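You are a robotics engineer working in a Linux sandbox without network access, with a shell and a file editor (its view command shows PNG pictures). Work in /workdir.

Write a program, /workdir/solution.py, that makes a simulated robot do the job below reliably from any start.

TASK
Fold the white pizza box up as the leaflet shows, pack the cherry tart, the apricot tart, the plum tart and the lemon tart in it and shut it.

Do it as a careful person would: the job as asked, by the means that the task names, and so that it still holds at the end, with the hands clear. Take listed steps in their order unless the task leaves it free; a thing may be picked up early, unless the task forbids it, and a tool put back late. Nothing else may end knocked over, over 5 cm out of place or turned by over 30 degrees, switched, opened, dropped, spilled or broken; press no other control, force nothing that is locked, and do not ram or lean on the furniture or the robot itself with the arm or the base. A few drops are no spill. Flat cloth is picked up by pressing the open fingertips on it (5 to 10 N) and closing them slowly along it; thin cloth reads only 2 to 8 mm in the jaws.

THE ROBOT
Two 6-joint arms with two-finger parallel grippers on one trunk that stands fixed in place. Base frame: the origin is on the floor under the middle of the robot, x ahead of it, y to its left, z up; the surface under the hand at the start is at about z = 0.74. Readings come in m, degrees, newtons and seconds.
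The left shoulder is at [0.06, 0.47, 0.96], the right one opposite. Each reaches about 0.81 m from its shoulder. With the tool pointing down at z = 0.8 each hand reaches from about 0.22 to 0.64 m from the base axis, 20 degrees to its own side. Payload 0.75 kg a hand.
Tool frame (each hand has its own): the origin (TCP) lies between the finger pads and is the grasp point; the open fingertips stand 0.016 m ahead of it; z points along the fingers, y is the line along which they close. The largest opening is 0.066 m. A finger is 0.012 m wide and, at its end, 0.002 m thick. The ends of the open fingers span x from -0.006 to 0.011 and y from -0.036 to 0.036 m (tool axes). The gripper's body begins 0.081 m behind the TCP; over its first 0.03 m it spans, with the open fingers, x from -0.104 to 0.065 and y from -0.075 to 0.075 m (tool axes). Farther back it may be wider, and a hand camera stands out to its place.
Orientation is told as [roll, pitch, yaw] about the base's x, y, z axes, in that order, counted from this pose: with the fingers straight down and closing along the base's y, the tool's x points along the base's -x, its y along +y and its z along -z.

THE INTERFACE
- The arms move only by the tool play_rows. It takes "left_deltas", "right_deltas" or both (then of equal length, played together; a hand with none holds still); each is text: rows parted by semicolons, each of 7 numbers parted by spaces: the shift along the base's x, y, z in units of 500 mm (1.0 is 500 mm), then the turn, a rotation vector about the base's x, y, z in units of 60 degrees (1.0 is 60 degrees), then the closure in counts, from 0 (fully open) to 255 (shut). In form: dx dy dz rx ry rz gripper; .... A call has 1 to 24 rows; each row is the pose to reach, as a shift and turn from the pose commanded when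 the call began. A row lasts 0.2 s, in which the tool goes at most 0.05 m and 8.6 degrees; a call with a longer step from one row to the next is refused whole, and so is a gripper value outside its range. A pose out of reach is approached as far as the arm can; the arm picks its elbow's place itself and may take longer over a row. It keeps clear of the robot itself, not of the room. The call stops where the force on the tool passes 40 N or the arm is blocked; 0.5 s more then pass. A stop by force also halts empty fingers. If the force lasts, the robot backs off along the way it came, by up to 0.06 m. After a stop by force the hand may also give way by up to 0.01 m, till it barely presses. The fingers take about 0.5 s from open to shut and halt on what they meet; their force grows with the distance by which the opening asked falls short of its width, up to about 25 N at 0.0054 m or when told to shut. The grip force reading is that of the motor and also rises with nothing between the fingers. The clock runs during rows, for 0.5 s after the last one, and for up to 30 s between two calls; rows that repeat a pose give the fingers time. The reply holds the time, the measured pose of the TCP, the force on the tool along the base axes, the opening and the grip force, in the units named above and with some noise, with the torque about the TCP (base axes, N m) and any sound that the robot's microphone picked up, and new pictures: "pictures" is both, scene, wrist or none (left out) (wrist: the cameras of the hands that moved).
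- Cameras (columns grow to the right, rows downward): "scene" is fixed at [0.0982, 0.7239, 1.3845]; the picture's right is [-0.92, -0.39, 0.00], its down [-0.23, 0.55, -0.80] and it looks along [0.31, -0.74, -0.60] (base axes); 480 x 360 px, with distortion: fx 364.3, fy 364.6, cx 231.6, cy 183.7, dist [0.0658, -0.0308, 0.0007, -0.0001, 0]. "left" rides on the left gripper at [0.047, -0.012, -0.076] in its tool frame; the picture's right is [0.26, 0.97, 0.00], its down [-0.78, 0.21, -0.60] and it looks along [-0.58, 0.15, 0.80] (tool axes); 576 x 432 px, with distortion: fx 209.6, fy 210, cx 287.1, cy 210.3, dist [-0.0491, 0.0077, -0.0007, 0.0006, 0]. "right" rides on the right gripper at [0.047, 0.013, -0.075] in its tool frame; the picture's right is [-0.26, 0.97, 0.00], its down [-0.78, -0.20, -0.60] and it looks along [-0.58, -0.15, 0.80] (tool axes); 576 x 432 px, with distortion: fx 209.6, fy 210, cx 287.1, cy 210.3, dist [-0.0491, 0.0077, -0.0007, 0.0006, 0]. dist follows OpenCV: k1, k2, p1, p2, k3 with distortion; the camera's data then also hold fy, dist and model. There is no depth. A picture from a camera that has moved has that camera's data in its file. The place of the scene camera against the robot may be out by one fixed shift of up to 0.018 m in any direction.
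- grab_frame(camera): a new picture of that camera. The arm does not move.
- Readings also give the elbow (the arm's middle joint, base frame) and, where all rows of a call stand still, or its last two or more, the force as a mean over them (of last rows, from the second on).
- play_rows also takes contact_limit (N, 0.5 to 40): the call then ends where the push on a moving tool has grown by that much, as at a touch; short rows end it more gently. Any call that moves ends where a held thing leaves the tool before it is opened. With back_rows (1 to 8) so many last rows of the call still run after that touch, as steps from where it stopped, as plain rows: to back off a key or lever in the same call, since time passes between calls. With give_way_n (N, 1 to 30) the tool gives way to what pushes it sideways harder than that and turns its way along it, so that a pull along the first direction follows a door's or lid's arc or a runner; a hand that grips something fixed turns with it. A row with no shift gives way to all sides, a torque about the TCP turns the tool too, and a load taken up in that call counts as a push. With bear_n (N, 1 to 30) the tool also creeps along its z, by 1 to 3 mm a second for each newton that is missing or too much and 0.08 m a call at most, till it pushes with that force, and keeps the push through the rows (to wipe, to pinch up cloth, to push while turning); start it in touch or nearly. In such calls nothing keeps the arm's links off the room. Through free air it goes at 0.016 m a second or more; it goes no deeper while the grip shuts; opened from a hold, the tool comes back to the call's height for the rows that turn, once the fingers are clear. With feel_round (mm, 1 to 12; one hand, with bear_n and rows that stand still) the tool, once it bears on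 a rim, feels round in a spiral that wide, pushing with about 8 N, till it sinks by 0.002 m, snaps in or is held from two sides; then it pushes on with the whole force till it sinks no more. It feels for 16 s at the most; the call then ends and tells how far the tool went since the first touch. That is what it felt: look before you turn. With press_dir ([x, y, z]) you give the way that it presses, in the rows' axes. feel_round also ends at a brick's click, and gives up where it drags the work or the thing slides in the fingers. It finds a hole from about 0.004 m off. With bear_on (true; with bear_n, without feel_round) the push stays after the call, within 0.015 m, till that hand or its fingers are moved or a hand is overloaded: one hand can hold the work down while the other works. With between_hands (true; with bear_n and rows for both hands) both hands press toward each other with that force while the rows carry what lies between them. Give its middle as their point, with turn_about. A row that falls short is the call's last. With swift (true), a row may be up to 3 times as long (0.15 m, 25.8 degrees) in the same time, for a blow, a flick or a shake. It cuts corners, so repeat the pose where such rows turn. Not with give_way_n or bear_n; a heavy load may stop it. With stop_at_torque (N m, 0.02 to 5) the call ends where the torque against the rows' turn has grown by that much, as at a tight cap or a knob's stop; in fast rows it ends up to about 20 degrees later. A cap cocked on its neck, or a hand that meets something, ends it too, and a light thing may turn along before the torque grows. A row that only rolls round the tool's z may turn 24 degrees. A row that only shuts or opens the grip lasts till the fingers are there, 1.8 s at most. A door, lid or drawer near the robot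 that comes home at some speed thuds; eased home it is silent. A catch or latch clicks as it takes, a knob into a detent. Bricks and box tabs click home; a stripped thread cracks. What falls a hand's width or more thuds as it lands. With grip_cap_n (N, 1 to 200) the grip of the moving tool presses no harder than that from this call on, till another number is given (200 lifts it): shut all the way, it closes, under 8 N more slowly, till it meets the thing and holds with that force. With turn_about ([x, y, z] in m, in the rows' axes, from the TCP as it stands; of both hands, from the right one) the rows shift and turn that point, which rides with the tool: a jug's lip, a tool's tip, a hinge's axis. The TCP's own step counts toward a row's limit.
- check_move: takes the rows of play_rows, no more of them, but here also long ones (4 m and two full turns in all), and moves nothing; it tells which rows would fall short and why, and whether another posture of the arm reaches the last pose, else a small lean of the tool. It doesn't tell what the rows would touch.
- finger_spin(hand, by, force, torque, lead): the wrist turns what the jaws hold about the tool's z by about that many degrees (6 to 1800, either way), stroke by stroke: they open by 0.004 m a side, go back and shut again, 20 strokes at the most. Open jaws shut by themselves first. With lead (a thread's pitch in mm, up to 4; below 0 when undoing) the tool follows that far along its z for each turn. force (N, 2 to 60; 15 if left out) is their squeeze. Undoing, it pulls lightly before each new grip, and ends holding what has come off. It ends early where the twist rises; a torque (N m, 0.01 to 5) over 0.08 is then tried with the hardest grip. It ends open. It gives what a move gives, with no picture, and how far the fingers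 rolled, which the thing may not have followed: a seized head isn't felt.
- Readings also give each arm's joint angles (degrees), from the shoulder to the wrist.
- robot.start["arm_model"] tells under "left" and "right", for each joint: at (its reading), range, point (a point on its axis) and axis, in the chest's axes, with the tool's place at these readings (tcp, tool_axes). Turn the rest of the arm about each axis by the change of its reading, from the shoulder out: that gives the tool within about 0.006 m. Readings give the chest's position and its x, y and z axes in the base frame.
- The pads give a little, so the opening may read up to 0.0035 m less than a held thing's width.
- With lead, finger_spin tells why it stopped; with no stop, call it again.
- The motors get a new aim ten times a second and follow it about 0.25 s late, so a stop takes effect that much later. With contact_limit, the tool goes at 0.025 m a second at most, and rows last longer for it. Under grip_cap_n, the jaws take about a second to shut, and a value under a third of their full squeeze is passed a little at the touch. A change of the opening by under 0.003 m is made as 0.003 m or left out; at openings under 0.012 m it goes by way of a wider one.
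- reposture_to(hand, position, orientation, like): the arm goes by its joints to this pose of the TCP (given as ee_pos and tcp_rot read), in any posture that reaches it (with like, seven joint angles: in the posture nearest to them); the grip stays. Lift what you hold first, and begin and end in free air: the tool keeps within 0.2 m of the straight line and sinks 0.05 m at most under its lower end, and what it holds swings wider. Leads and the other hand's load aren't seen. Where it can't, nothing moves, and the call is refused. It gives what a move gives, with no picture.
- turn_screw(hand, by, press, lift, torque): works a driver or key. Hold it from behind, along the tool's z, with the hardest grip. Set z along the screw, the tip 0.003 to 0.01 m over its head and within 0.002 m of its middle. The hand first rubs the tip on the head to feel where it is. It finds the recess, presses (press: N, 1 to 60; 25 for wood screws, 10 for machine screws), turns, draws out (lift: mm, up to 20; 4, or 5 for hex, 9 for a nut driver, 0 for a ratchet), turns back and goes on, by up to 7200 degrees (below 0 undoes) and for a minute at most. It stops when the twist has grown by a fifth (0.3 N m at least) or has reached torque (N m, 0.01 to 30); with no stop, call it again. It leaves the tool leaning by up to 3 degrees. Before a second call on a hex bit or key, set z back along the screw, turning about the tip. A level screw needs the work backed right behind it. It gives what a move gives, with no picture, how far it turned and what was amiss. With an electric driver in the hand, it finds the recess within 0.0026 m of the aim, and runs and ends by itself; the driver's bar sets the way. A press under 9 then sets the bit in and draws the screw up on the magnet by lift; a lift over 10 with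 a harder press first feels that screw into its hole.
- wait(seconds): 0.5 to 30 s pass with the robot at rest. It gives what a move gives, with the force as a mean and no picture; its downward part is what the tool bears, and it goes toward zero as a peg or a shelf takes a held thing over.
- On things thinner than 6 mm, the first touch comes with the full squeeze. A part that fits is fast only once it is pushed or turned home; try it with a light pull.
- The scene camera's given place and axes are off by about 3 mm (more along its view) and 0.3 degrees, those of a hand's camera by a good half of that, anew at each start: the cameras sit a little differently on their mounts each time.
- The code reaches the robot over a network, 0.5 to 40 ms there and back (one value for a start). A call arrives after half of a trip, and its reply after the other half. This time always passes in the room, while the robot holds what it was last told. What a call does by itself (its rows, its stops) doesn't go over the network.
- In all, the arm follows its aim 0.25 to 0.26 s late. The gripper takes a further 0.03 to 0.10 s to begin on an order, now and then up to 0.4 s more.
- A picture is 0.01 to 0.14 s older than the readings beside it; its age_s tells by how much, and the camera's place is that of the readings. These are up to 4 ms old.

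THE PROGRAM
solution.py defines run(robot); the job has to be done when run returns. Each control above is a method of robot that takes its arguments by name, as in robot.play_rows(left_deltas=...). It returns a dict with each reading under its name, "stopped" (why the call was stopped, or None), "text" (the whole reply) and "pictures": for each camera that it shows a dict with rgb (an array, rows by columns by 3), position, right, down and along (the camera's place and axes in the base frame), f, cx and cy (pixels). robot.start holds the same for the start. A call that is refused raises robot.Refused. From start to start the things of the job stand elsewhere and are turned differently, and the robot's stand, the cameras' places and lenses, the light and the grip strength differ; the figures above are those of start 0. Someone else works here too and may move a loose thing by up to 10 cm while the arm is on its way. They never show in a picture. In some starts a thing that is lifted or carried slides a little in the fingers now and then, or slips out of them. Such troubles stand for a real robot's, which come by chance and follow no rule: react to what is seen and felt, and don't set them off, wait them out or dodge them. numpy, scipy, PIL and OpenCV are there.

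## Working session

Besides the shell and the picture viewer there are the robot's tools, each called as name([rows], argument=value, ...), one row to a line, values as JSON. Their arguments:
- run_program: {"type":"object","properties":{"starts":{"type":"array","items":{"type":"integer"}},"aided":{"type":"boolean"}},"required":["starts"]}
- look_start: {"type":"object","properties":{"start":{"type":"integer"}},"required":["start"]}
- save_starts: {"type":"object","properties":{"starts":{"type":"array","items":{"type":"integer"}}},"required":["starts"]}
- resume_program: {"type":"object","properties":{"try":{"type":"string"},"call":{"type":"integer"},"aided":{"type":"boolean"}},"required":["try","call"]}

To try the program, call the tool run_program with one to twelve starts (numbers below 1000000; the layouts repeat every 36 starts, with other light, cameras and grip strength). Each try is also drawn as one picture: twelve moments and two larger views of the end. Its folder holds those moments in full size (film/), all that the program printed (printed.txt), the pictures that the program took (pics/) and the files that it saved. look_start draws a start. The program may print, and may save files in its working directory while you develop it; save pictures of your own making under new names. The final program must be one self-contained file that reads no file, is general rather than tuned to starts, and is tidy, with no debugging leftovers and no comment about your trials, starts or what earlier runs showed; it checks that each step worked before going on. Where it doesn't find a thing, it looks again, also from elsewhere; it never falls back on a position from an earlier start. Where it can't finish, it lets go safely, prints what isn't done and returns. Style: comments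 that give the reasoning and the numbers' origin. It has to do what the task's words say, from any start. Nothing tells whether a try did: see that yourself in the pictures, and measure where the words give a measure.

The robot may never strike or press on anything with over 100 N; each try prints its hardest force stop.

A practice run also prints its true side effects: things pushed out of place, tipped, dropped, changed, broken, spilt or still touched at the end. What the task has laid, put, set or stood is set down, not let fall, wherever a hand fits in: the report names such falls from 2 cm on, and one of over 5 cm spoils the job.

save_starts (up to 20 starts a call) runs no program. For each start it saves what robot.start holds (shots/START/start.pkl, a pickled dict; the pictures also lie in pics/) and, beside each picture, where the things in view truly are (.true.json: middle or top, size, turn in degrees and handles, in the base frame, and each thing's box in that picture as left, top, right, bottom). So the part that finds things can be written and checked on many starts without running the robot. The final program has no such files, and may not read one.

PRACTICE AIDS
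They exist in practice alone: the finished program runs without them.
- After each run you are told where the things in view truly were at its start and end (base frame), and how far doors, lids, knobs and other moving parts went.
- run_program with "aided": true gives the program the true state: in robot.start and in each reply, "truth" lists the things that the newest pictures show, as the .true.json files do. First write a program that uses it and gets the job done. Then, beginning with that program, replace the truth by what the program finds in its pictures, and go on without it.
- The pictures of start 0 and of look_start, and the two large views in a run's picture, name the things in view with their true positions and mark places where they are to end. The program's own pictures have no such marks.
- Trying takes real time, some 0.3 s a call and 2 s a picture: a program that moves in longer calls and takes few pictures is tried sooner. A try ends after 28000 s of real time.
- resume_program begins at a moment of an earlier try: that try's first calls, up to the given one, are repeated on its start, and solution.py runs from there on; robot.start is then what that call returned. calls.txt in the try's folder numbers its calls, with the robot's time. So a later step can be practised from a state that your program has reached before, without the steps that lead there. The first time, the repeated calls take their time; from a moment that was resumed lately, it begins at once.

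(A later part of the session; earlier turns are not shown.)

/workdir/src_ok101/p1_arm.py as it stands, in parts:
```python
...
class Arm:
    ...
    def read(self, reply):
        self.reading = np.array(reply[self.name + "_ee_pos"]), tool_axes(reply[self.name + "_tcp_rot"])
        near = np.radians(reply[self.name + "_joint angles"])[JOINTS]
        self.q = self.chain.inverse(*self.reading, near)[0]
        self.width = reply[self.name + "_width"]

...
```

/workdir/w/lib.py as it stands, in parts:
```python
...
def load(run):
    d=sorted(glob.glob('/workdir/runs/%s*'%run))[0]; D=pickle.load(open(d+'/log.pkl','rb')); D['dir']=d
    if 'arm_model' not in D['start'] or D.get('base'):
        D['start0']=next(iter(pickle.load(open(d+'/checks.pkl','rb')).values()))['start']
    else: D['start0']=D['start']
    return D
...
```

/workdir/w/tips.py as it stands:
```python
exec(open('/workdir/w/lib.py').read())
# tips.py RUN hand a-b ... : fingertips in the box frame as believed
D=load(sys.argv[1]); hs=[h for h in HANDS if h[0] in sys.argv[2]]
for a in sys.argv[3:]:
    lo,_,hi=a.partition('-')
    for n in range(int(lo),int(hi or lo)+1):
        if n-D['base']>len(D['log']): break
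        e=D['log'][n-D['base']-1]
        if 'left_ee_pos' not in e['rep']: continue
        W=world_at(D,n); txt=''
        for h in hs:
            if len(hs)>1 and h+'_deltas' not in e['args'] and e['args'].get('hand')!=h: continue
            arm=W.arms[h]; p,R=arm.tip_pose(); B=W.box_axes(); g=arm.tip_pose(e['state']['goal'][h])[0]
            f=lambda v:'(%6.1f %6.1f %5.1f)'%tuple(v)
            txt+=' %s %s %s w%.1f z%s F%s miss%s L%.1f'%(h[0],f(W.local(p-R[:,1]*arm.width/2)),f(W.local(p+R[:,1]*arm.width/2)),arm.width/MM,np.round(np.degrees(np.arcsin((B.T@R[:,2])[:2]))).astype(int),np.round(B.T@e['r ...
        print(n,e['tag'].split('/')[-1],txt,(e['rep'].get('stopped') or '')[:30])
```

View /workdir/w/a.png

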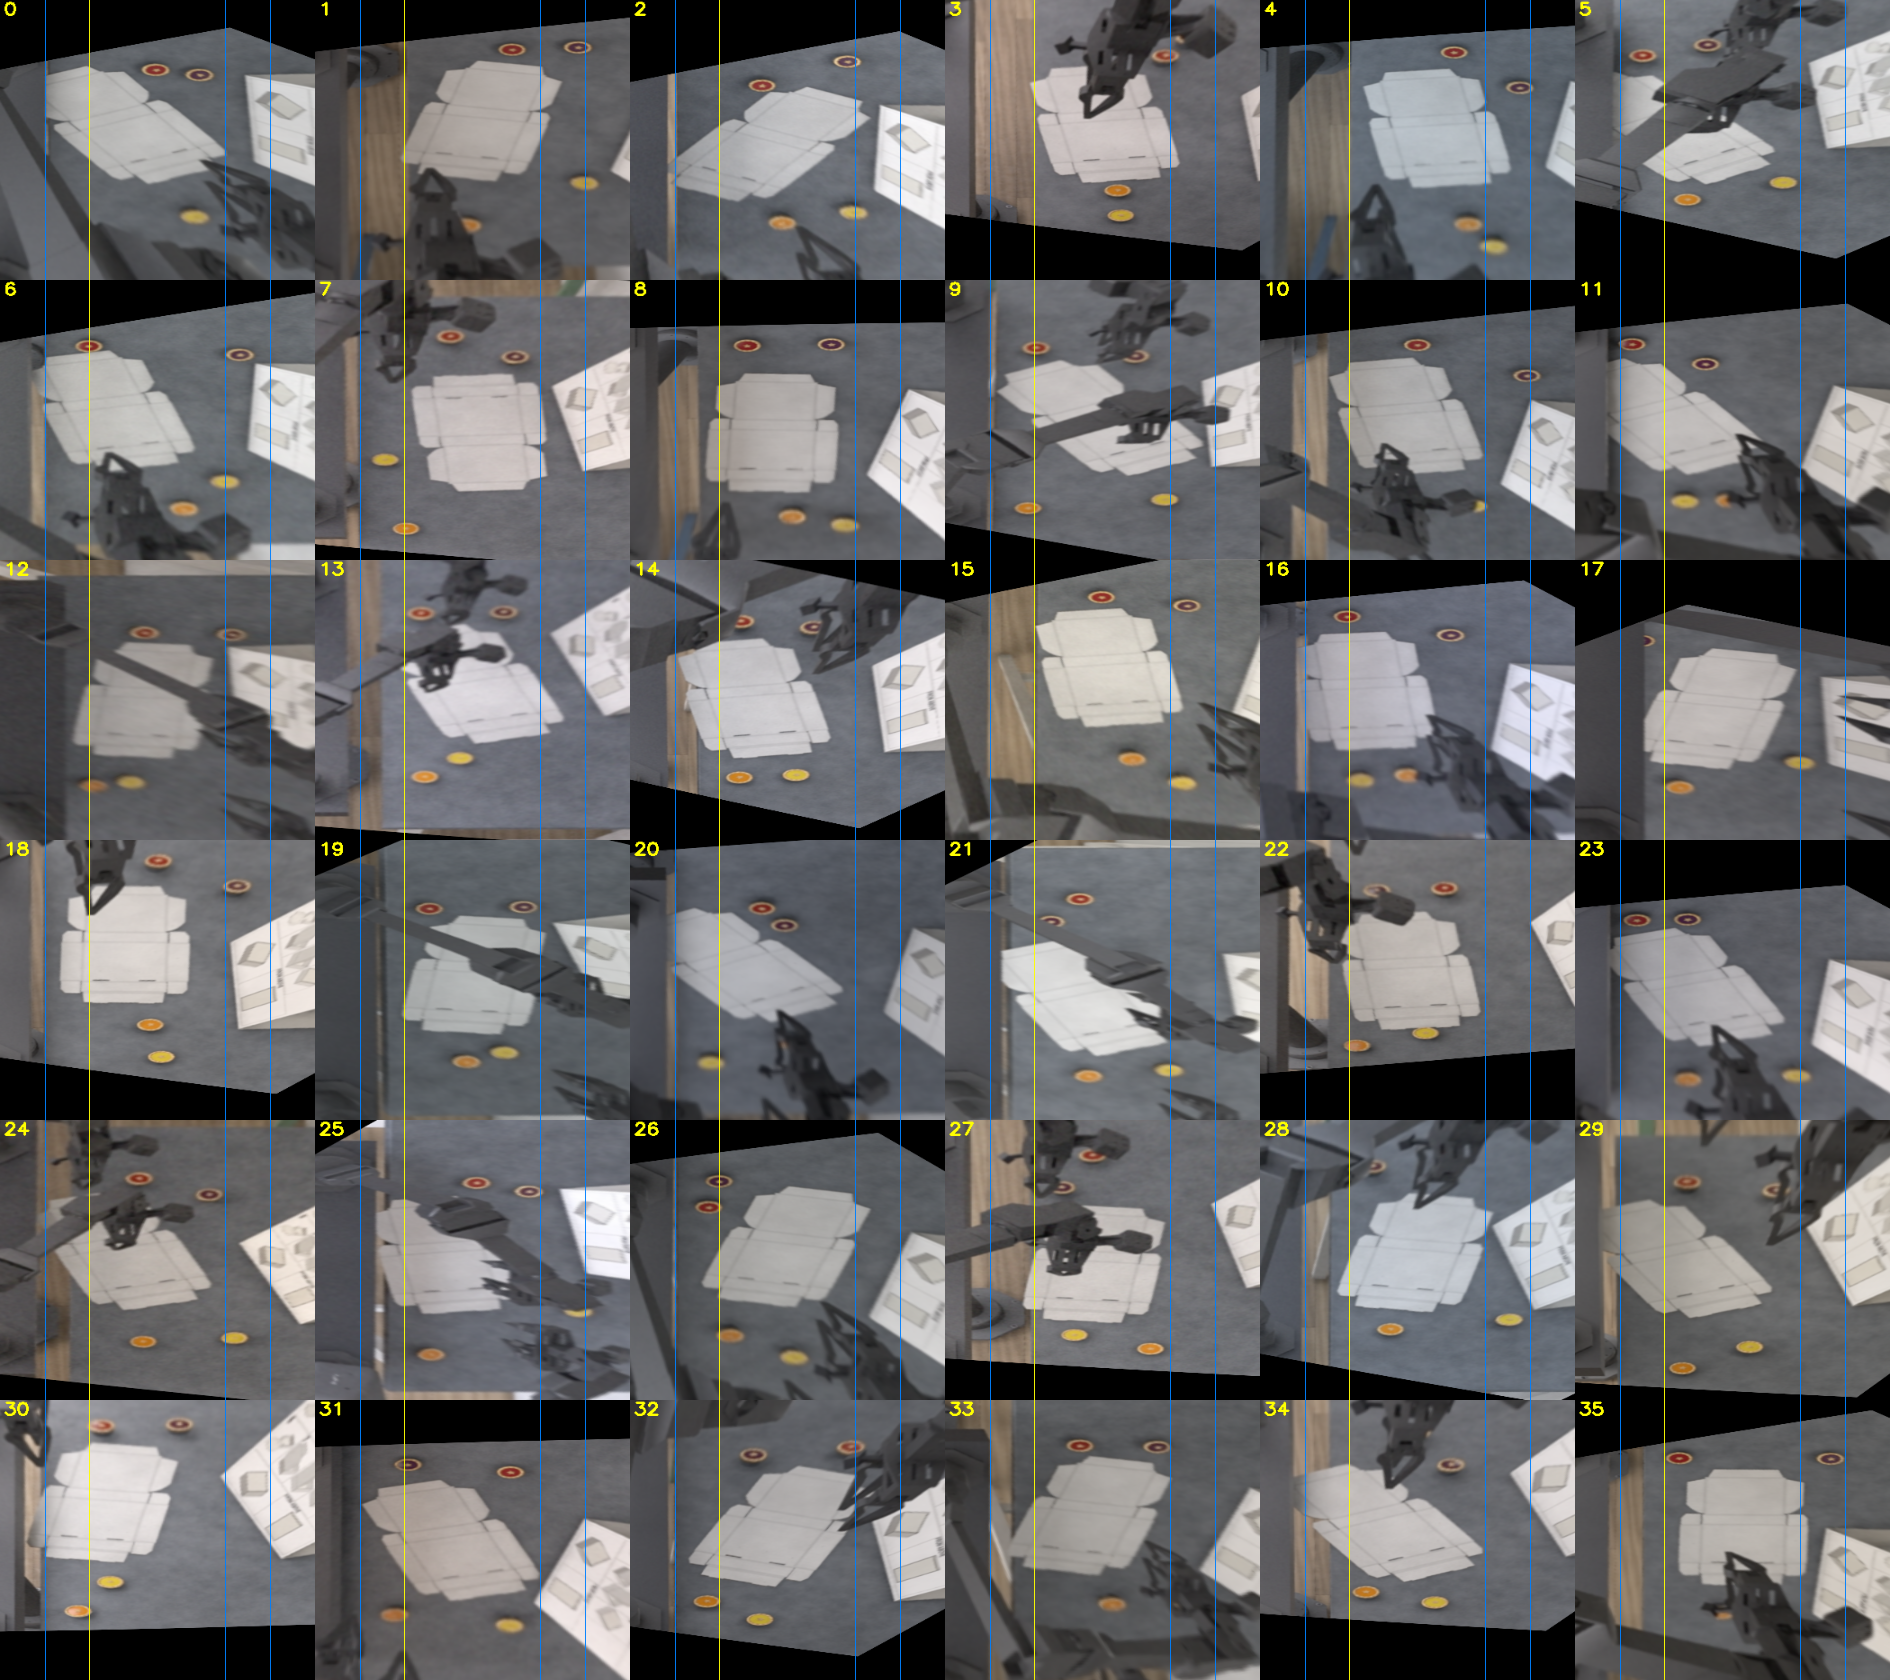

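```bash
cd /workdir && cat > w/tb.py <<'E'
exec(open('/workdir/w/lib.py').read())
# tb.py RUN part a-b : true box place and one part's angle per call
D=load(sys.argv[1]); lo,hi=map(int,sys.argv[3].split('-'))
for n in range(lo,hi+1):
    e=D['log'][n-D['base']-1]; T={t['name']:t for t in e['rep'].get('truth') or []}; b=T.get('white pizza box')
    print(n,e['name'][:4],e['tag'],b and (b['centre'],b['yaw']),[T.get('white pizza box '+p,{}).get('now') for p in sys.argv[2].split(',')])
E
python3 w/tips.py 104_start25 r 411-432 110-117 | cut -c1-140; python3 w/tb.py 104_start25 'left side' 413-432;python3 w/tb.py 104_start25 'right side' 110-117
```

```text
411 seat  r ( -83.0  -71.0  14.5) (-143.0  -70.9  11.9) w60.0 z[2 0] F[ 1  0 -2] miss[-0.4 -1.  -1.4] L0.7 
412 seat  r ( -84.3  -72.9   3.5) (-144.2  -72.9   1.2) w60.0 z[ 2 -1] F[ -5 -10   8] miss[-1.6 -2.9 -0.3] L0.7 
413 seat  r ( -90.7  -71.4   3.5) (-133.6  -71.4   1.5) w43.0 z[3 0] F[ 0 -4  4] miss[ 0.5 -1.4 -0.1] L0.7 
414 bite  r ( -90.9  -71.2   3.1) (-134.0  -71.4   1.1) w43.2 z[3 0] F[-2 -5 16] miss[-0.6 -1.3 -0.5] L0.7 
415 bite  r ( -91.2  -71.2   3.1) (-133.6  -71.4   1.3) w42.4 z[2 0] F[-2 -6 16] miss[-0.6 -1.3 -0.4] L0.7 
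416 bite  r ( -92.8  -70.9   3.7) (-131.3  -71.1  11.1) w39.2 z[-11   0] F[ 0  1 17] miss[-0.  -1.  -0.1] L0.7 
417 bite  r ( -93.9  -70.5   3.6) (-129.1  -70.7  17.0) w37.6 z[-21   0] F[-1 -2 18] miss[-0.4 -0.6 -0.2] L0.7 
418 bite  r ( -92.4  -69.7   6.0) (-113.5  -69.7  32.6) w34.0 z[-52   0] F[ 7  5 15] miss[2.6 0.3 1. ] L0.7 
419 withdraw  r ( -86.3  -68.8   3.6) (-117.4  -68.9  42.6) w49.8 z[-51   1] F[14 15 -2] miss[1.1 0.9 0.8] L0.7 
420 withdraw  r ( -52.6  -70.0  30.0) ( -83.5  -69.7  69.3) w50.0 z[-52   0] F[ 7  8 -4] miss[-0.3  0.2 -0.5] L0.7 
421 rise  r ( -52.0  -69.7  89.2) ( -82.9  -69.3 128.5) w50.0 z[-52   0] F[10 10 -2] miss[ 0.5  0.4 -1.8] L0.7 
422 measure  r (  25.7  -70.0  79.1) ( -40.3  -70.0  79.3) w66.0 z[0 0] F[ 2  2 -4] miss[-0.8 -0.  -1.5] L0.7 
424 measure  r ( -86.9  -68.6  61.2) (-146.9  -68.6  61.4) w60.0 z[0 0] F[ 5 11 -1] miss[ 0.6  1.4 -0.2] L0.7 
426 withdraw  r ( -87.6  -69.5  61.1) (-147.6  -69.5  61.2) w60.0 z[0 0] F[ 3  7 -2] miss[-0.7 -0.9 -0.2] L0.7 
427 withdraw  r ( -85.8  -72.3  62.9) (-151.8  -72.3  63.3) w66.0 z[0 0] F[-4 -9 -5] miss[-1.2 -2.8 -1. ] L0.7 
428 withdraw  r ( -84.0  -68.8 110.8) (-150.0  -69.0 110.7) w66.0 z[0 0] F[ 0  1 -2] miss[0.6 0.7 1.6] L0.7 
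429 fly  r (   2.1 -234.1 202.5) ( -43.3 -186.2 202.4) w66.0 z[11 10] F[10 11  1] miss[  96.6 -140.6   92.5] L0.7 
430 look_down  r (   2.2 -234.6 202.1) ( -43.1 -186.6 202.0) w66.0 z[11 10] F[ 0 -1 -2] miss[-0.4 -0.6  1.3] L0.7 
431 fly  r (   2.2 -234.4 202.2) ( -43.1 -186.5 202.1) w66.0 z[11 10] F[ 0  0 -1] miss[0.  0.1 0.1] L0.7 
432 look_down  r (   2.4 -234.5 202.3) ( -42.9 -186.5 202.1) w66.0 z[11 10] F[ 1  0 -2] miss[0.1 0.1 0.2] L0.7 
110 seat  r ( 145.1  -77.3  12.0) (  86.2  -77.4  14.4) w59.0 z[-2  0] F[11 10 -2] miss[ 1.2  0.6 -0.6] L0.0 
111 seat  r ( 143.2  -79.4  -0.1) (  84.8  -79.3   2.5) w58.4 z[-3  0] F[-1 -2  6] miss[-0.5 -1.4 -0.6] L0.0 
112 seat  r ( 137.7  -79.0   0.4) (  91.0  -78.9   2.6) w46.8 z[-3  0] F[3 2 3] miss[-0.1 -1.  -0.1] L-0.3 
113 bite  r ( 137.6  -80.0  -0.1) (  92.4  -79.8   1.9) w45.2 z[-3  0] F[-5 -5 15] miss[ 1.1 -1.9 -0.7] L-0.3 
114 bite  r ( 133.7  -79.7  -0.4) (  92.9  -79.5   1.6) w40.8 z[-3  0] F[11  7 19] miss[-0.6 -1.6 -0.9] L-0.3 
115 bite  r ( 117.9  -79.2   6.6) (  95.1  -79.1   2.5) w23.2 z[10 -1] F[-10  -9  23] miss[-6.5 -1.1 -1.9] L-0.3 
116 withdraw  r ( 126.0  -80.8  10.7) (  87.4  -80.5   3.9) w39.2 z[10 -1] F[ 6  5 -2] miss[ 0.2 -1.5 -0.2] L-0.3 
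117 withdraw  r ( 118.3  -78.9  53.2) (  79.7  -78.9  46.3) w39.2 z[10 -1] F[ 9 11 -2] miss[ 0.4 -0.2 -2.1] L-0.3 
413 play bite/seat ([0.409, -0.039, 0.741], -7.0) [28.8]
414 play set_to/bite ([0.409, -0.039, 0.742], -7.0) [28.5]
415 play set_to/bite ([0.409, -0.039, 0.742], -7.0) [28.7]
416 play set_to/bite ([0.409, -0.039, 0.741], -7.0) [44.0]
417 play set_to/bite ([0.409, -0.039, 0.741], -7.0) [54.0]
418 play set_to/bite ([0.409, -0.039, 0.741], -7.0) [87.6]
419 play bite/withdraw ([0.415, -0.038, 0.742], -7.0) [43.3]
420 play bite/withdraw ([0.448, -0.044, 0.768], -7.0) [43.3]
421 play withdraw/rise ([0.449, -0.045, 0.828], -7.0) [43.3]
422 play set_to/measure ([0.485, -0.047, 0.895], -7.0) [43.2]
423 grab set_to/measure ([0.485, -0.047, 0.895], -7.0) [43.2]
424 play set_to/measure ([0.367, -0.032, 0.88], -7.0) [43.2]
425 grab measure/observe ([0.367, -0.032, 0.88], -7.0) [43.2]
426 play let_go/withdraw ([0.367, -0.032, 0.879], -7.0) [43.2]
427 play let_go/withdraw ([0.367, -0.034, 0.881], -6.0) [43.2]
428 play let_go/withdraw ([0.368, -0.032, 0.93], -7.0) [43.2]
429 repo look_down/fly ([0.45, -0.275, 1.036], -82.0) [43.2]
430 play find_box_again/look_down ([0.45, -0.276, 1.036], -82.0) [43.2]
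431 repo look_down/fly ([0.45, -0.276, 1.037], -82.0) [43.2]
432 play find_box_again/look_down ([0.45, -0.276, 1.037], -82.0) [43.1]
110 play bite/seat ([0.391, -0.053, 0.742], -4.0) [0.0]
111 play bite/seat ([0.391, -0.053, 0.742], -4.0) [0.0]
112 play bite/seat ([0.39, -0.053, 0.741], -4.0) [0.4]
113 play set_to/bite ([0.387, -0.053, 0.742], -5.0) [0.0]
114 play set_to/bite ([0.387, -0.053, 0.742], -5.0) [0.1]
115 play set_to/bite ([0.389, -0.053, 0.742], -5.0) [0.0]
116 play bite/withdraw ([0.385, -0.052, 0.741], -5.0) [0.0]
117 play bite/withdraw ([0.385, -0.052, 0.741], -5.0) [0.0]
```

```bash
cd /workdir && wc -l src/*.py && cat src/p6_job.py
```

```text
   186 src/p1_arm.py
   127 src/p2_box.py
   489 src/p3_see.py
   313 src/p4_move.py
   336 src/p5_fold.py
   495 src/p6_job.py
    91 src/z_dbg.py
  2037 total


# ---------------------------------------------------------------------------------------------
# The job.

# Where the box lies (x, y, yaw, with the lid to the left) until its far side stands, until its
# front wall is locked, and from then on: there the arms reach all round the part in hand with
# their elbows well bent, and keep clear of the robot's own shelf.
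STATIONS = np.array([(0.39, -0.05, -6 * DEG), (0.403, -0.045, -6 * DEG), (0.398, -0.035, 0)])
# What the blank and the hands low down take up there, as (half width, least y, most y) in mm
WORK_SPACE = ((150, -205, 372), (45, -380, 392))
# Places of the tarts in the box, far one first; the fingers go into the gaps between them
LID_END_PLACES, FRONT_END_PLACES = ((35, 36), (-33, 36)), ((33, -30), (-33, -30))
GRASP_HEIGHT = 9        # mm: low on the cup, clear of the table
TART_GRIP = 3           # N: a tart weighs about 0.4 N and would keep a dent from 7 N on


class Job(Rig):
    def __init__(self, robot):
        super().__init__(robot)
        self.packed = {}                # name -> its place in the box

    @property
    def lid_hand(self):
        return self.hands["left" if self.world.sense > 0 else "right"]

    @property
    def front_hand(self):
        return self.hands["right" if self.world.sense > 0 else "left"]

    # ---- finding things

    def look_down(self, hand, point, z, lean=None):
        pose = hand.reaching(point, z, hand.best_lean((point, z)) if lean is None else lean, FULL_WIDTH)
        hand.fly(pose)
        hand.arrive(pose)

    def find_blank(self):
        """Find the flat blank anywhere in reach, and learn from it how the arms truly stand."""
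        world = self.world
        views = [world.view(name, picture) for name, picture in self.robot.start["pictures"].items()]
        for lookout in ((0.42, 0.2), (0.34, 0.3), (0.5, 0.28), None):
            world.x[PLACE][:2], world.x[YAW] = (0.42, 0), 0
            x, y, yaw = world.search(views, range(-88, 90, 4), 0.35, 0.02)
            # the blank's two ends look much alike from afar; its middle lies 83 mm from the floor's
            if self.locate(views, [(x, y, yaw), (x - 0.165 * np.sin(yaw), y + 0.165 * np.cos(yaw), yaw + np.pi)], 20):
                break
            if lookout is None:
                raise Failed("the blank is not in sight")
            for hand in self.hands.values():
                self.look_down(hand, np.multiply(lookout, (1, hand.side)), 220)
            views = self.views("scene", *HANDS)

    def calibrate(self):
        """Look at the blank from high and from low, there with the fingertips before the card."""
        spots = self.drag_spots()
        for hand, spot in spots.items():
            self.look_down(hand, self.world.at(*spot), 190)
        self.observe("scene", *HANDS)
        for z in (70, 45):
            self.move({hand: [hand.reaching(self.world.at(*spot), z, hand.best_lean((self.world.at(*spot), z)), FULL_WIDTH)]
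                       for hand, spot in spots.items()})
            for view in self.observe(*[hand.name for hand in spots]):
                view.arm.learn()
                if self.world.sight_fingertips(view):
                    del spots[self.hands[view.arm.name]]
            if not spots:
                break

    def find_box_again(self):
        """Look for the box, folded as it is, up to 0.15 m from where it was."""
        world = self.world
        for away in (210, 130):
            z = max(200, world.top() + 70)
            self.look_down(self.front_hand, world.at(-20, -away), z)
            self.lid_hand.rise(z)
            self.look_down(self.lid_hand, world.at(-20, away + 130), z)
            views = self.views("scene", *HANDS)
            if self.locate(views, [(*world.x[PLACE][:2], world.x[YAW]), world.search(views, range(-32, 33, 4), 0.15, 0.005)], 8):
                return
        raise Failed("the box is not in sight")

    def find_tart(self, name):
        """Where a tart is; if that isn't known, each hand searches its own side of the table."""
        z = max(240, self.world.top() + 50)
        # looking straight down from there, a camera sees 0.1 m to the front and to the back
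        lookouts = [(hand, np.array([x, y * hand.side])) for y in (0.42, 0.26) for x in (0.43, 0.3, 0.56) for hand in self.hands.values()]
        # the red and the purple tart are tried on the left first only to save time
        lookouts.sort(key=lambda lookout: (lookout[0].side > 0) != (name in ("cherry", "plum")))
        for hand, point in [(self.front_hand, self.world.at(0, -50))] * self.world.locked + lookouts:
            if name in self.tarts:
                break
            hand.rise(z)
            self.look_down(hand, point, z, 4)
            self.note_tarts(self.views(hand.name, "scene"))
        if name not in self.tarts:
            raise Failed(f"the {name} tart is not in sight")
        return self.tarts[name][0]

    # ---- handling tarts

    def hand_for(self, point):
        return self.hands["left" if point[1] > self.world.at(0, 40)[1] else "right"]

    def grasp_pose(self, hand, point, lean):
        """Beside the robot's own shelf (x under 0.19) the jaws close along it and lean away from it."""
        pose = hand.reaching(point, GRASP_HEIGHT, lean, FULL_WIDTH)
        if point[0] < 0.28:
            pose = pose._replace(axes=frame([sin(lean), 0, -cos(lean)], np.array([0, 1.0, 0])))
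        return pose.shifted(pose.axes[:, 2] * [1, 1, 0] * 8 * MM)

    def pick(self, hand, name, lean):
        """Look at a tart closely, follow it if it has been moved a little, and grip it gently."""
        point = self.find_tart(name)
        hand.rise(self.world.top() + 50)
        hand.fly(self.grasp_pose(hand, point, lean).backed(130))
        for back in (100, 50, 50):
            hand.arrive(self.grasp_pose(hand, point, lean).backed(back), stride=20)
            views = self.views(hand.name)
            self.tarts.pop(name, None)
            self.note_tarts(views)
            point, shift = self.find_tart(name), np.linalg.norm(self.find_tart(name) - point)
            if shift > 35 * MM or hand.height > 130:
                raise Failed(f"the {name} tart has been moved")
            if back == 50 and shift < 6 * MM:
                break
        pose = self.grasp_pose(hand, point, lean)
        hand.move(pose.backed(30), pose, stride=10)
        hand.move(*[pose.opened(0)] * 6, cap=TART_GRIP)
        hand.tart = name
        del self.tarts[name]
        hand.move(pose.opened(0).raised(30), stride=15)
        self.check_held(hand, name)

    def check_held(self, hand, name):
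        if not 38 < hand.width < 60:
            raise Failed(f"the {name} tart is not in the fingers")

    def put(self, hand, name, pose, opening):
        """Lower a tart until it just bears on what is under it, and let go."""
        hand.arrive(pose.opened(0).raised(25), stride=15)
        self.check_held(hand, name)
        hand.move(pose.opened(0).pressing(2), stride=6)
        hand.tart = None
        hand.move(*[pose.opened(opening)] * 3, pose.opened(opening).raised(60), stride=10)

    def stations(self):
        """Where the box should lie, now and later: (x, y, yaw)."""
        sense = self.world.sense
        ahead = STATIONS[2 if self.world.locked else int(self.world.angle("side+") > 70):]
        return ahead * [1, sense, sense] + [0, 0, np.round(self.world.x[YAW] / np.pi) * np.pi]

    def off_station(self):
        return self.stations()[0] - np.r_[self.world.x[PLACE][:2], self.world.x[YAW]]

    def room(self, points):
        """Gap (mm) between tarts at these points and the space that the box and the hands need,
        at the box's stations and on its way there."""
        on_the_way = [(self.stations()[0] - t * self.off_station(), WORK_SPACE[:1]) for t in np.linspace(1, 0, 7)]
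        gaps = []
        for (*middle, yaw), spaces in on_the_way + [(station, WORK_SPACE) for station in self.stations()]:
            x, y = ((np.atleast_2d(points) - middle) @ turn(UP * yaw)[:2, :2] / MM).T
            gaps += [np.hypot(np.maximum(np.abs(x) - half, 0), np.maximum(np.maximum(least - y, y - most), 0))
                     for half, least, most in spaces]
        return np.min(gaps, 0) - TART_RADIUS / MM

    def handy(self, hand, point):
        """Whether a tart there can be taken with the small lean that packing needs."""
        return point[0] > 0.28 and hand.ease(hand.reaching(point, GRASP_HEIGHT, 15)) > -3

    def note_packed(self, name, point):
        """Count a tart as packed if it stands within the walls, whether set down or slipped there."""
        place = self.world.local(np.r_[point, TABLE])[:2]
        if self.world.locked and np.abs(place).max() < 66:
            self.packed[name] = place

    def free_place(self, hand):
        """The first free place in the box, shifted as far as the tarts in it make needful."""
        def gaps(points):
            return np.linalg.norm(points[:, None] - [*self.packed.values(), (1000, 0)], axis=2).min(1)

        places = np.array(LID_END_PLACES + FRONT_END_PLACES if hand is self.lid_hand else FRONT_END_PLACES + LID_END_PLACES)
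        place = places[np.minimum(gaps(places), 55).argmax()]
        grid = np.mgrid[-50:51, -46:53].reshape(2, -1).T
        return grid[np.argmin(np.linalg.norm(grid - place, axis=1) + 10 * np.maximum(63 - gaps(grid), 0))]

    def clear_space(self):
        """Set aside every tart that is in the way or awkward to reach."""
        for name in [name for name in FILLINGS if name not in self.packed]:
            self.note_packed(name, self.find_tart(name))
        for name in [name for name in FILLINGS if name not in self.packed]:
            point = self.find_tart(name)
            hand = self.hand_for(point)
            if self.room(point)[0] > 2 and self.handy(hand, point):
                continue
            # well within the table and short of the leaflet, which stands behind the blank
            spots = np.mgrid[0.35:0.6:0.01, 0.3:0.52:0.01].reshape(2, -1).T * [1, hand.side]
            others = np.array([middle for other, (middle, _) in self.tarts.items() if other != name] + [(0, 0)])
            tight = np.minimum(self.room(spots) - 20, np.linalg.norm(spots[:, None] - others, axis=2).min(1) / MM - 88)
            cost = np.linalg.norm(spots - point, axis=1) / MM - 20 * np.minimum(tight, 0)
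            spot = next(spot for spot in spots[np.argsort(cost)] if self.handy(hand, spot))
            lean = -12 if point[0] < 0.28 else hand.best_lean((point, GRASP_HEIGHT), (spot, GRASP_HEIGHT))
            self.pick(hand, name, lean)
            pose = self.grasp_pose(hand, spot, lean)
            hand.move(pose.opened(0).raised(30), stride=20)
            self.put(hand, name, pose, FULL_WIDTH)
            self.tarts[name] = spot, 5 * MM

    # ---- placing the box

    def drag_spots(self):
        """A flat spot for each hand's fingertips, not too near the robot's shelf."""
        front = -115 if self.world.angle("front") < 3 else -30
        return {hand: (np.clip((0.3 - self.world.at(0, y)[0]) / MM, 0, 50), y)
                for hand, y in ((self.lid_hand, 215), (self.front_hand, front))}

    def centre(self, slack=5):
        """Slide the box to its station under two fingertips, whose friction beats the table's."""
        world = self.world
        for _ in range(5):
            change = self.off_station()
            if (np.abs(change) < (slack * MM, (slack + 6) * MM, (slack / 4 + 2) * DEG)).all():
                return
            self.clear_space()
            starts = {}
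            for hand, spot in self.drag_spots().items():
                end = self.stations()[0][:2] + turn(UP * change[2])[:2, :2] @ (world.at(*spot) - world.at(0, 0))[:2]
                starts[hand] = spot, hand.best_lean((world.at(*spot), 3), (end, 3))
                hand.fly(hand.reaching(world.at(*spot), 110, starts[hand][1]))
            self.move({hand: [hand.reaching(world.at(*spot), 60, lean)] for hand, (spot, lean) in starts.items()})
            self.observe(*HANDS)
            poses = {hand: hand.reaching(world.at(*spot), CARD / MM, lean) for hand, (spot, lean) in starts.items()}
            self.move({hand: [pose.raised(12)] for hand, pose in poses.items()}, 20)
            self.move({hand: [pose.pressing(8)] for hand, pose in poses.items()}, 5)
            middle, change, paths = world.at(0, 0), self.off_station(), {}
            # The fingertips turn with the box, as they would otherwise hold it from turning.
            ts = np.linspace(0, 1, 3 + int((np.linalg.norm(change[:2]) + 0.2 * abs(change[2])) / (7 * MM)))
            for hand in poses:
                pose = hand.here()
                tips = [middle + t * np.r_[change[:2], 0] + turn(UP * change[2] * t) @ (pose.tip - middle) for t in ts]
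                paths[hand] = [Pose(b, pose.axes @ turn(-UP * change[2] * t), 0, 3.6 * unit(b - a) - 8 * UP)
                               for a, b, t in zip(tips, tips[1:], ts[1:])]
            self.move(paths, 10)
            self.move({hand: [hand.here(), hand.here().raised(100)] for hand in poses}, 20)
            world.place(*self.stations()[0], 12, 3)
            self.observe("scene", *HANDS)
        raise Failed("the box does not slide to its station")

    # ---- folding

    def raise_side(self, s):
        """A side is taken near its front end, which the arm reaches more easily."""
        Crease(self.front_hand, named("side", s), -78 if s > 0 else -70).set_to(74)

    def fold_ears(self, end, farthest=135, rest=60):
        holder, hand = (self.lid_hand, self.front_hand)[::1 if end == "front" else -1]
        e = -1 if end == "front" else 1
        hand.fly(hand.pose(0, e * 150, 120, -28 * e))
        holder.hold(0, *((30, -30, 20) if end == "front" else (-22, 25, 14)))
        hand.arrive(hand.pose(-30, e * 120, 90, -28 * e))
        self.observe(*HANDS)
        for s in SIDES:
            swing_ear(hand, end, s, 45, farthest, rest)
        hand.rise(100)

    def fold_front(self):
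        world, hem = self.world, Hem(self.front_hand)
        self.lid_hand.hold(0, 30, -30, 20)
        if world.angle("top") < 40:
            if world.angle("front") + world.angle("top") + world.angle("inner") < 11:
                Crease(hem.hand, "inner").set_to(10)
            hem.hand.fly(hem.outer(-110, 110, 0, 30))
            hem.crease_top()
            self.observe(*HANDS)
            if world.doubt("top") > VAGUE or world.angle("top") < 40:
                raise Failed("the top of the front wall is not creased")
        if world.angle("front") < 80:
            hem.hand.fly(hem.outer(-100, 115, -10, 30))
            hem.roll_over()
        else:
            hem.hand.fly(hem.outer(3, 110, 0))
            hem.hand.move(hem.outer(3, 60, 0, 0, 30), hem.outer(3, 9, 0, 0, 30), *[hem.outer(3, 9, 0)] * 4, stride=10, cap=FULL_GRIP)
        hem.lock()
        hem.press_home()
        if self.clicks < 1:
            raise Failed("the tabs have not clicked into their slots")
        world.lock()
        self.lid_hand.unhold()

    def crease_wing(self, s):
        """A wing slides in past the side only if it stands at 87 degrees or more."""
        Crease(self.lid_hand, named("wing", s), 260).set_to(86.5)

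    def crease_flap(self):
        """Only half creased, the flap springs against the inner wall, and that keeps the lid shut."""
        Crease(self.lid_hand, "flap").set_to(42)

    def behind_lid(self, angle):
        """The shut fingers on the outside of the lid, which turns with the back wall at this angle.
        Under 12 degrees the gripper's body would come down to the height of a tart."""
        angle = max(angle, 12)
        return self.lid_hand.pose(0, 96.6 + 205 * cos(angle) + 3 * sin(angle), 1.4 + 205 * sin(angle),
                                  -np.interp(angle, (60, 90), (55, 35)))

    def on_lid(self, gape, r, hand=None, lean=-35):
        """The shut fingers r out on the lid, which gapes by this angle from the upright back wall."""
        return (hand or self.lid_hand).pose(0, 97.5 - r * cos(gape) + 3 * sin(gape), 49.4 + r * sin(gape) + 2.6 * cos(gape), lean)

    def lid_slope(self):
        return self.world.angle("back") + 0.8 * self.world.angle("lid")

    def get_behind_lid(self):
        hand, pose = self.lid_hand, self.behind_lid(self.lid_slope() - 10)
        hand.rise(self.world.top() + 50)
        hand.fly(pose.backed(110).raised(max(self.world.top() - 70, 60)))
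        hand.arrive(pose.backed(110), pose.shifted(self.world.towards(0, 45 * MM)))
        hand.move(pose, stride=15, cap=FULL_GRIP)

    def raise_lid(self):
        """Lift the lid by a wing until a finger fits behind it, then push the back wall upright."""
        world, hand = self.world, self.lid_hand
        self.front_hand.hold(0, -22, 25, 14)

        def on_wing(angle, opening=0):
            return hand.pose(-87.6, 96.6 + 172 * cos(angle) - 20 * sin(angle), 1.4 + 172 * sin(angle) + 20 * cos(angle),
                             0.3 * angle - 10, opening, crosswise=True)

        if world.angle("back") < 13:
            hand.fly(on_wing(0, 24).raised(90))
            hand.arrive(on_wing(self.lid_slope(), 24).raised(40))
            self.observe(hand.name)
            start = max(self.lid_slope(), 0)
            hand.move(on_wing(start, 24), *[on_wing(start)] * 4, stride=20, cap=12)
            if not 1.2 < hand.width < 5:
                raise Failed("the wing is not between the fingers")
            world.expect("back", 18, 13)
            world.expect("lid", 4, 3)
            hand.move(*map(on_wing, np.linspace(start, 70, 15)[1:]), stride=20)
            hand.move(*map(on_wing, range(65, 19, -5)), *[on_wing(20, 24)] * 2, on_wing(20, 24).backed(80), stride=20)
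            self.observe(*HANDS)
            if world.doubt("back") > VAGUE or world.angle("back") < 13:
                raise Failed("the lid does not stay lifted")
        self.get_behind_lid()
        world.expect("back", 35, 13)
        hand.move(*map(self.behind_lid, np.linspace(self.lid_slope() - 15, 90, 15)), *[self.on_lid(gape, 150) for gape in (85, 80, 75, 70)], stride=20)
        hand.move(*map(self.behind_lid, (90, 75, 60, 45, 30)), self.behind_lid(27).backed(90), stride=20)
        self.front_hand.unhold()
        self.observe("scene", self.front_hand.name)
        if world.doubt("back") > VAGUE or world.angle("back") < 25:
            raise Failed("the back wall does not stay up")
        hand.park()

    # ---- packing and shutting

    def pack(self, name):
        world = self.world
        self.clear_space()
        if name in self.packed:
            return
        hand = self.hand_for(self.find_tart(name))
        other = self.front_hand if hand is self.lid_hand else self.lid_hand
        if abs(other.here().tip[1]) < 0.3:
            other.park()
        place = self.free_place(hand)
        lean = min(hand.best_lean((self.find_tart(name), GRASP_HEIGHT), (world.at(*place), GRASP_HEIGHT)), 20)
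        self.pick(hand, name, lean)

        def goal():
            return self.grasp_pose(hand, world.at(*place), lean).raised(CARD / MM).opened(0)

        # as low as can be: the one hand has to pass over the raised lid, the other over the front wall
        if hand is self.lid_hand:
            high = world.top() + 30
            way = [hand.here().raised(high - 30), goal().raised(high).shifted(world.towards(0, 0.12))]
        else:
            way = [hand.here().raised(38)]
        hand.arrive(*way, goal().raised(65), stride=25)
        self.check_held(hand, name)
        self.observe(hand.name, "scene")
        self.put(hand, name, goal(), 60)
        seen = find_tarts(self.views(hand.name)[0], TABLE + CARD)
        if name in seen:
            self.note_packed(name, seen[name][0])
        if name not in self.packed:
            raise Failed(f"the {name} tart is not seen in the box")
        hand.move(*[pose.opened(60) for pose in way[::-1]])

    def shut(self):
        """One hand lowers the lid while the other bends the flap in, past the inner wall."""
        world, hand, front = self.world, self.lid_hand, self.front_hand
        front.fly(front.pose(0, -190, 120, 24))
        front.move(front.pose(0, -190, 120, 24), cap=FULL_GRIP)
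        self.observe("scene", front.name)
        self.get_behind_lid()
        hand.move(*map(self.behind_lid, np.linspace(self.lid_slope(), 90, 11)), stride=20)
        for name, angle, spread in (("back", 90, 2), ("lid", 59, 5)):
            world.expect(name, angle, spread)
        hand.arrive(*[self.on_lid(gape, np.interp(gape, (45, 65), (110, 150))) for gape in range(85, 29, -5)], stride=12)
        self.observe("scene", front.name)
        front.arrive(front.pose(0, -150, 118, 24), front.pose(0, -125, 92, 24), stride=20)
        hand.move(self.on_lid(22, 60).pressing(2), stride=8)
        # Leaning by 24 degrees, the flank of the fingers is upright and bears on the flap's edge.
        # Each line: place of that flank, its push, the lid's gape and the press on the lid.
        for y, z, push, gape, press in ((-116, 91, 0, 22, 3), (-108, 88, 1, 22, 3), (-96, 70, 3, 22, 3), (-86, 66, 4, 22, 3),
                                        (-79, 63, 4, 22, 4), (-79, 57, 4, 15, 5), (-84, 55, 4, 9, 6), (-88, 56, 2, 3, 7)):
            aims = {front: front.pose(0, y - 2, z, 24)._replace(push=world.towards(0, push)), hand: self.on_lid(gape, 60).pressing(press)}
            self.move({h: [aim.shifted(h.bias)] for h, aim in aims.items()}, 5)
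            for h, aim in aims.items():
                h.bias = h.bias + 0.6 * (aim.tip - h.here().tip)
        for name, angle in (("back", 87.5), ("lid", 93), ("flap", 86)):
            world.expect(name, angle, 4)
        front.move(front.pose(0, -104, 62, 24), front.pose(0, -104, 100, 24), stride=10)
        hand.move(hand.here(), hand.pose(0, 60, 90, -35), hand.pose(0, 160, 130, -35), stride=15)
        front.arrive(self.on_lid(12, 168, front, 24), stride=15)
        front.move(self.on_lid(2, 168, front, 24), self.on_lid(-1.5, 168, front, 24).pressing(3), stride=4)
        front.arrive(self.on_lid(3, 168, front, 24), front.pose(-30, -170, 120, 24), stride=15)
        world.expect("lid", 80, 15)
        self.observe("scene", *HANDS)
        if world.doubt("lid") > VAGUE or world.angle("back") + world.angle("lid") < 177:
            raise Failed("the lid does not stay shut")

    # ---- the whole

    def steps(self):
        """(what is to be done, how, the hand that must be out of the way)"""
        yield "finding the blank", self.find_blank
        yield "learning how the arms stand", self.calibrate
        yield "placing the blank", self.centre
        for s in (1, -1):
            yield "raising the sides", self.with_room(self.lid_hand, self.raise_side, s, slack=5)
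        yield "folding the back ears in", self.with_room(None, self.fold_ears, "back")
        yield "folding the front ears in", self.with_room(None, self.fold_ears, "front")
        yield "folding and locking the front wall", self.fold_front
        for s in (1, -1):
            yield "folding the lid's wings", self.with_room(self.front_hand, self.crease_wing, s, slack=11 if s > 0 else 18)
        yield "folding the lid's flap", self.with_room(self.front_hand, self.crease_flap, slack=18)
        # the back wall would jam under ears that rest much short of square
        yield "setting the back ears square", self.with_room(None, self.fold_ears, "back", 154, 86)
        yield "raising the back wall and the lid", self.raise_lid
        for name in FILLINGS:
            yield f"packing the {name} tart", lambda name=name: self.pack(name)
        yield "shutting the lid", self.shut

    def with_room(self, idle, step, *arguments, slack=12):
        """The step, begun with the box at its station, the tarts clear and the idle hand parked."""
        def prepared():
            for hand in self.hands.values():
                hand.unhold()
            self.clear_space()
            self.centre(slack)
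            if idle and abs(idle.here().tip[1]) < 0.38:
                idle.park()
            step(*arguments)
        return prepared

    def let_go(self):
        for hand in sorted(self.hands.values(), key=lambda hand: hand.pin):
            for _ in range(3):
                try:
                    hand.withdraw()
                    break
                except Failed as trouble:
                    print(f"While letting go: {trouble}.")

    def attempt(self, what, step, tries=6):
        for k in range(tries):
            try:
                if k and step != self.find_blank:
                    self.find_box_again()
                step()
                return True
            except Failed as trouble:
                print(f"While {what}: {trouble}.")
                self.let_go()
        return False

    def finish(self):
        self.let_go()
        for hand in self.hands.values():
            hand.park()


def run(robot):
    job = Job(robot)
    steps = job.steps()
    for what, step in steps:
        if not job.attempt(what, step):
            print("Not done:", ", ".join(dict.fromkeys([what] + [what for what, _ in steps])) + ".")
            break
    else:
        print("The box is folded, packed and shut.")
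    try:
        job.finish()
    except Failed as trouble:
        print(f"While clearing the hands: {trouble}.")
```

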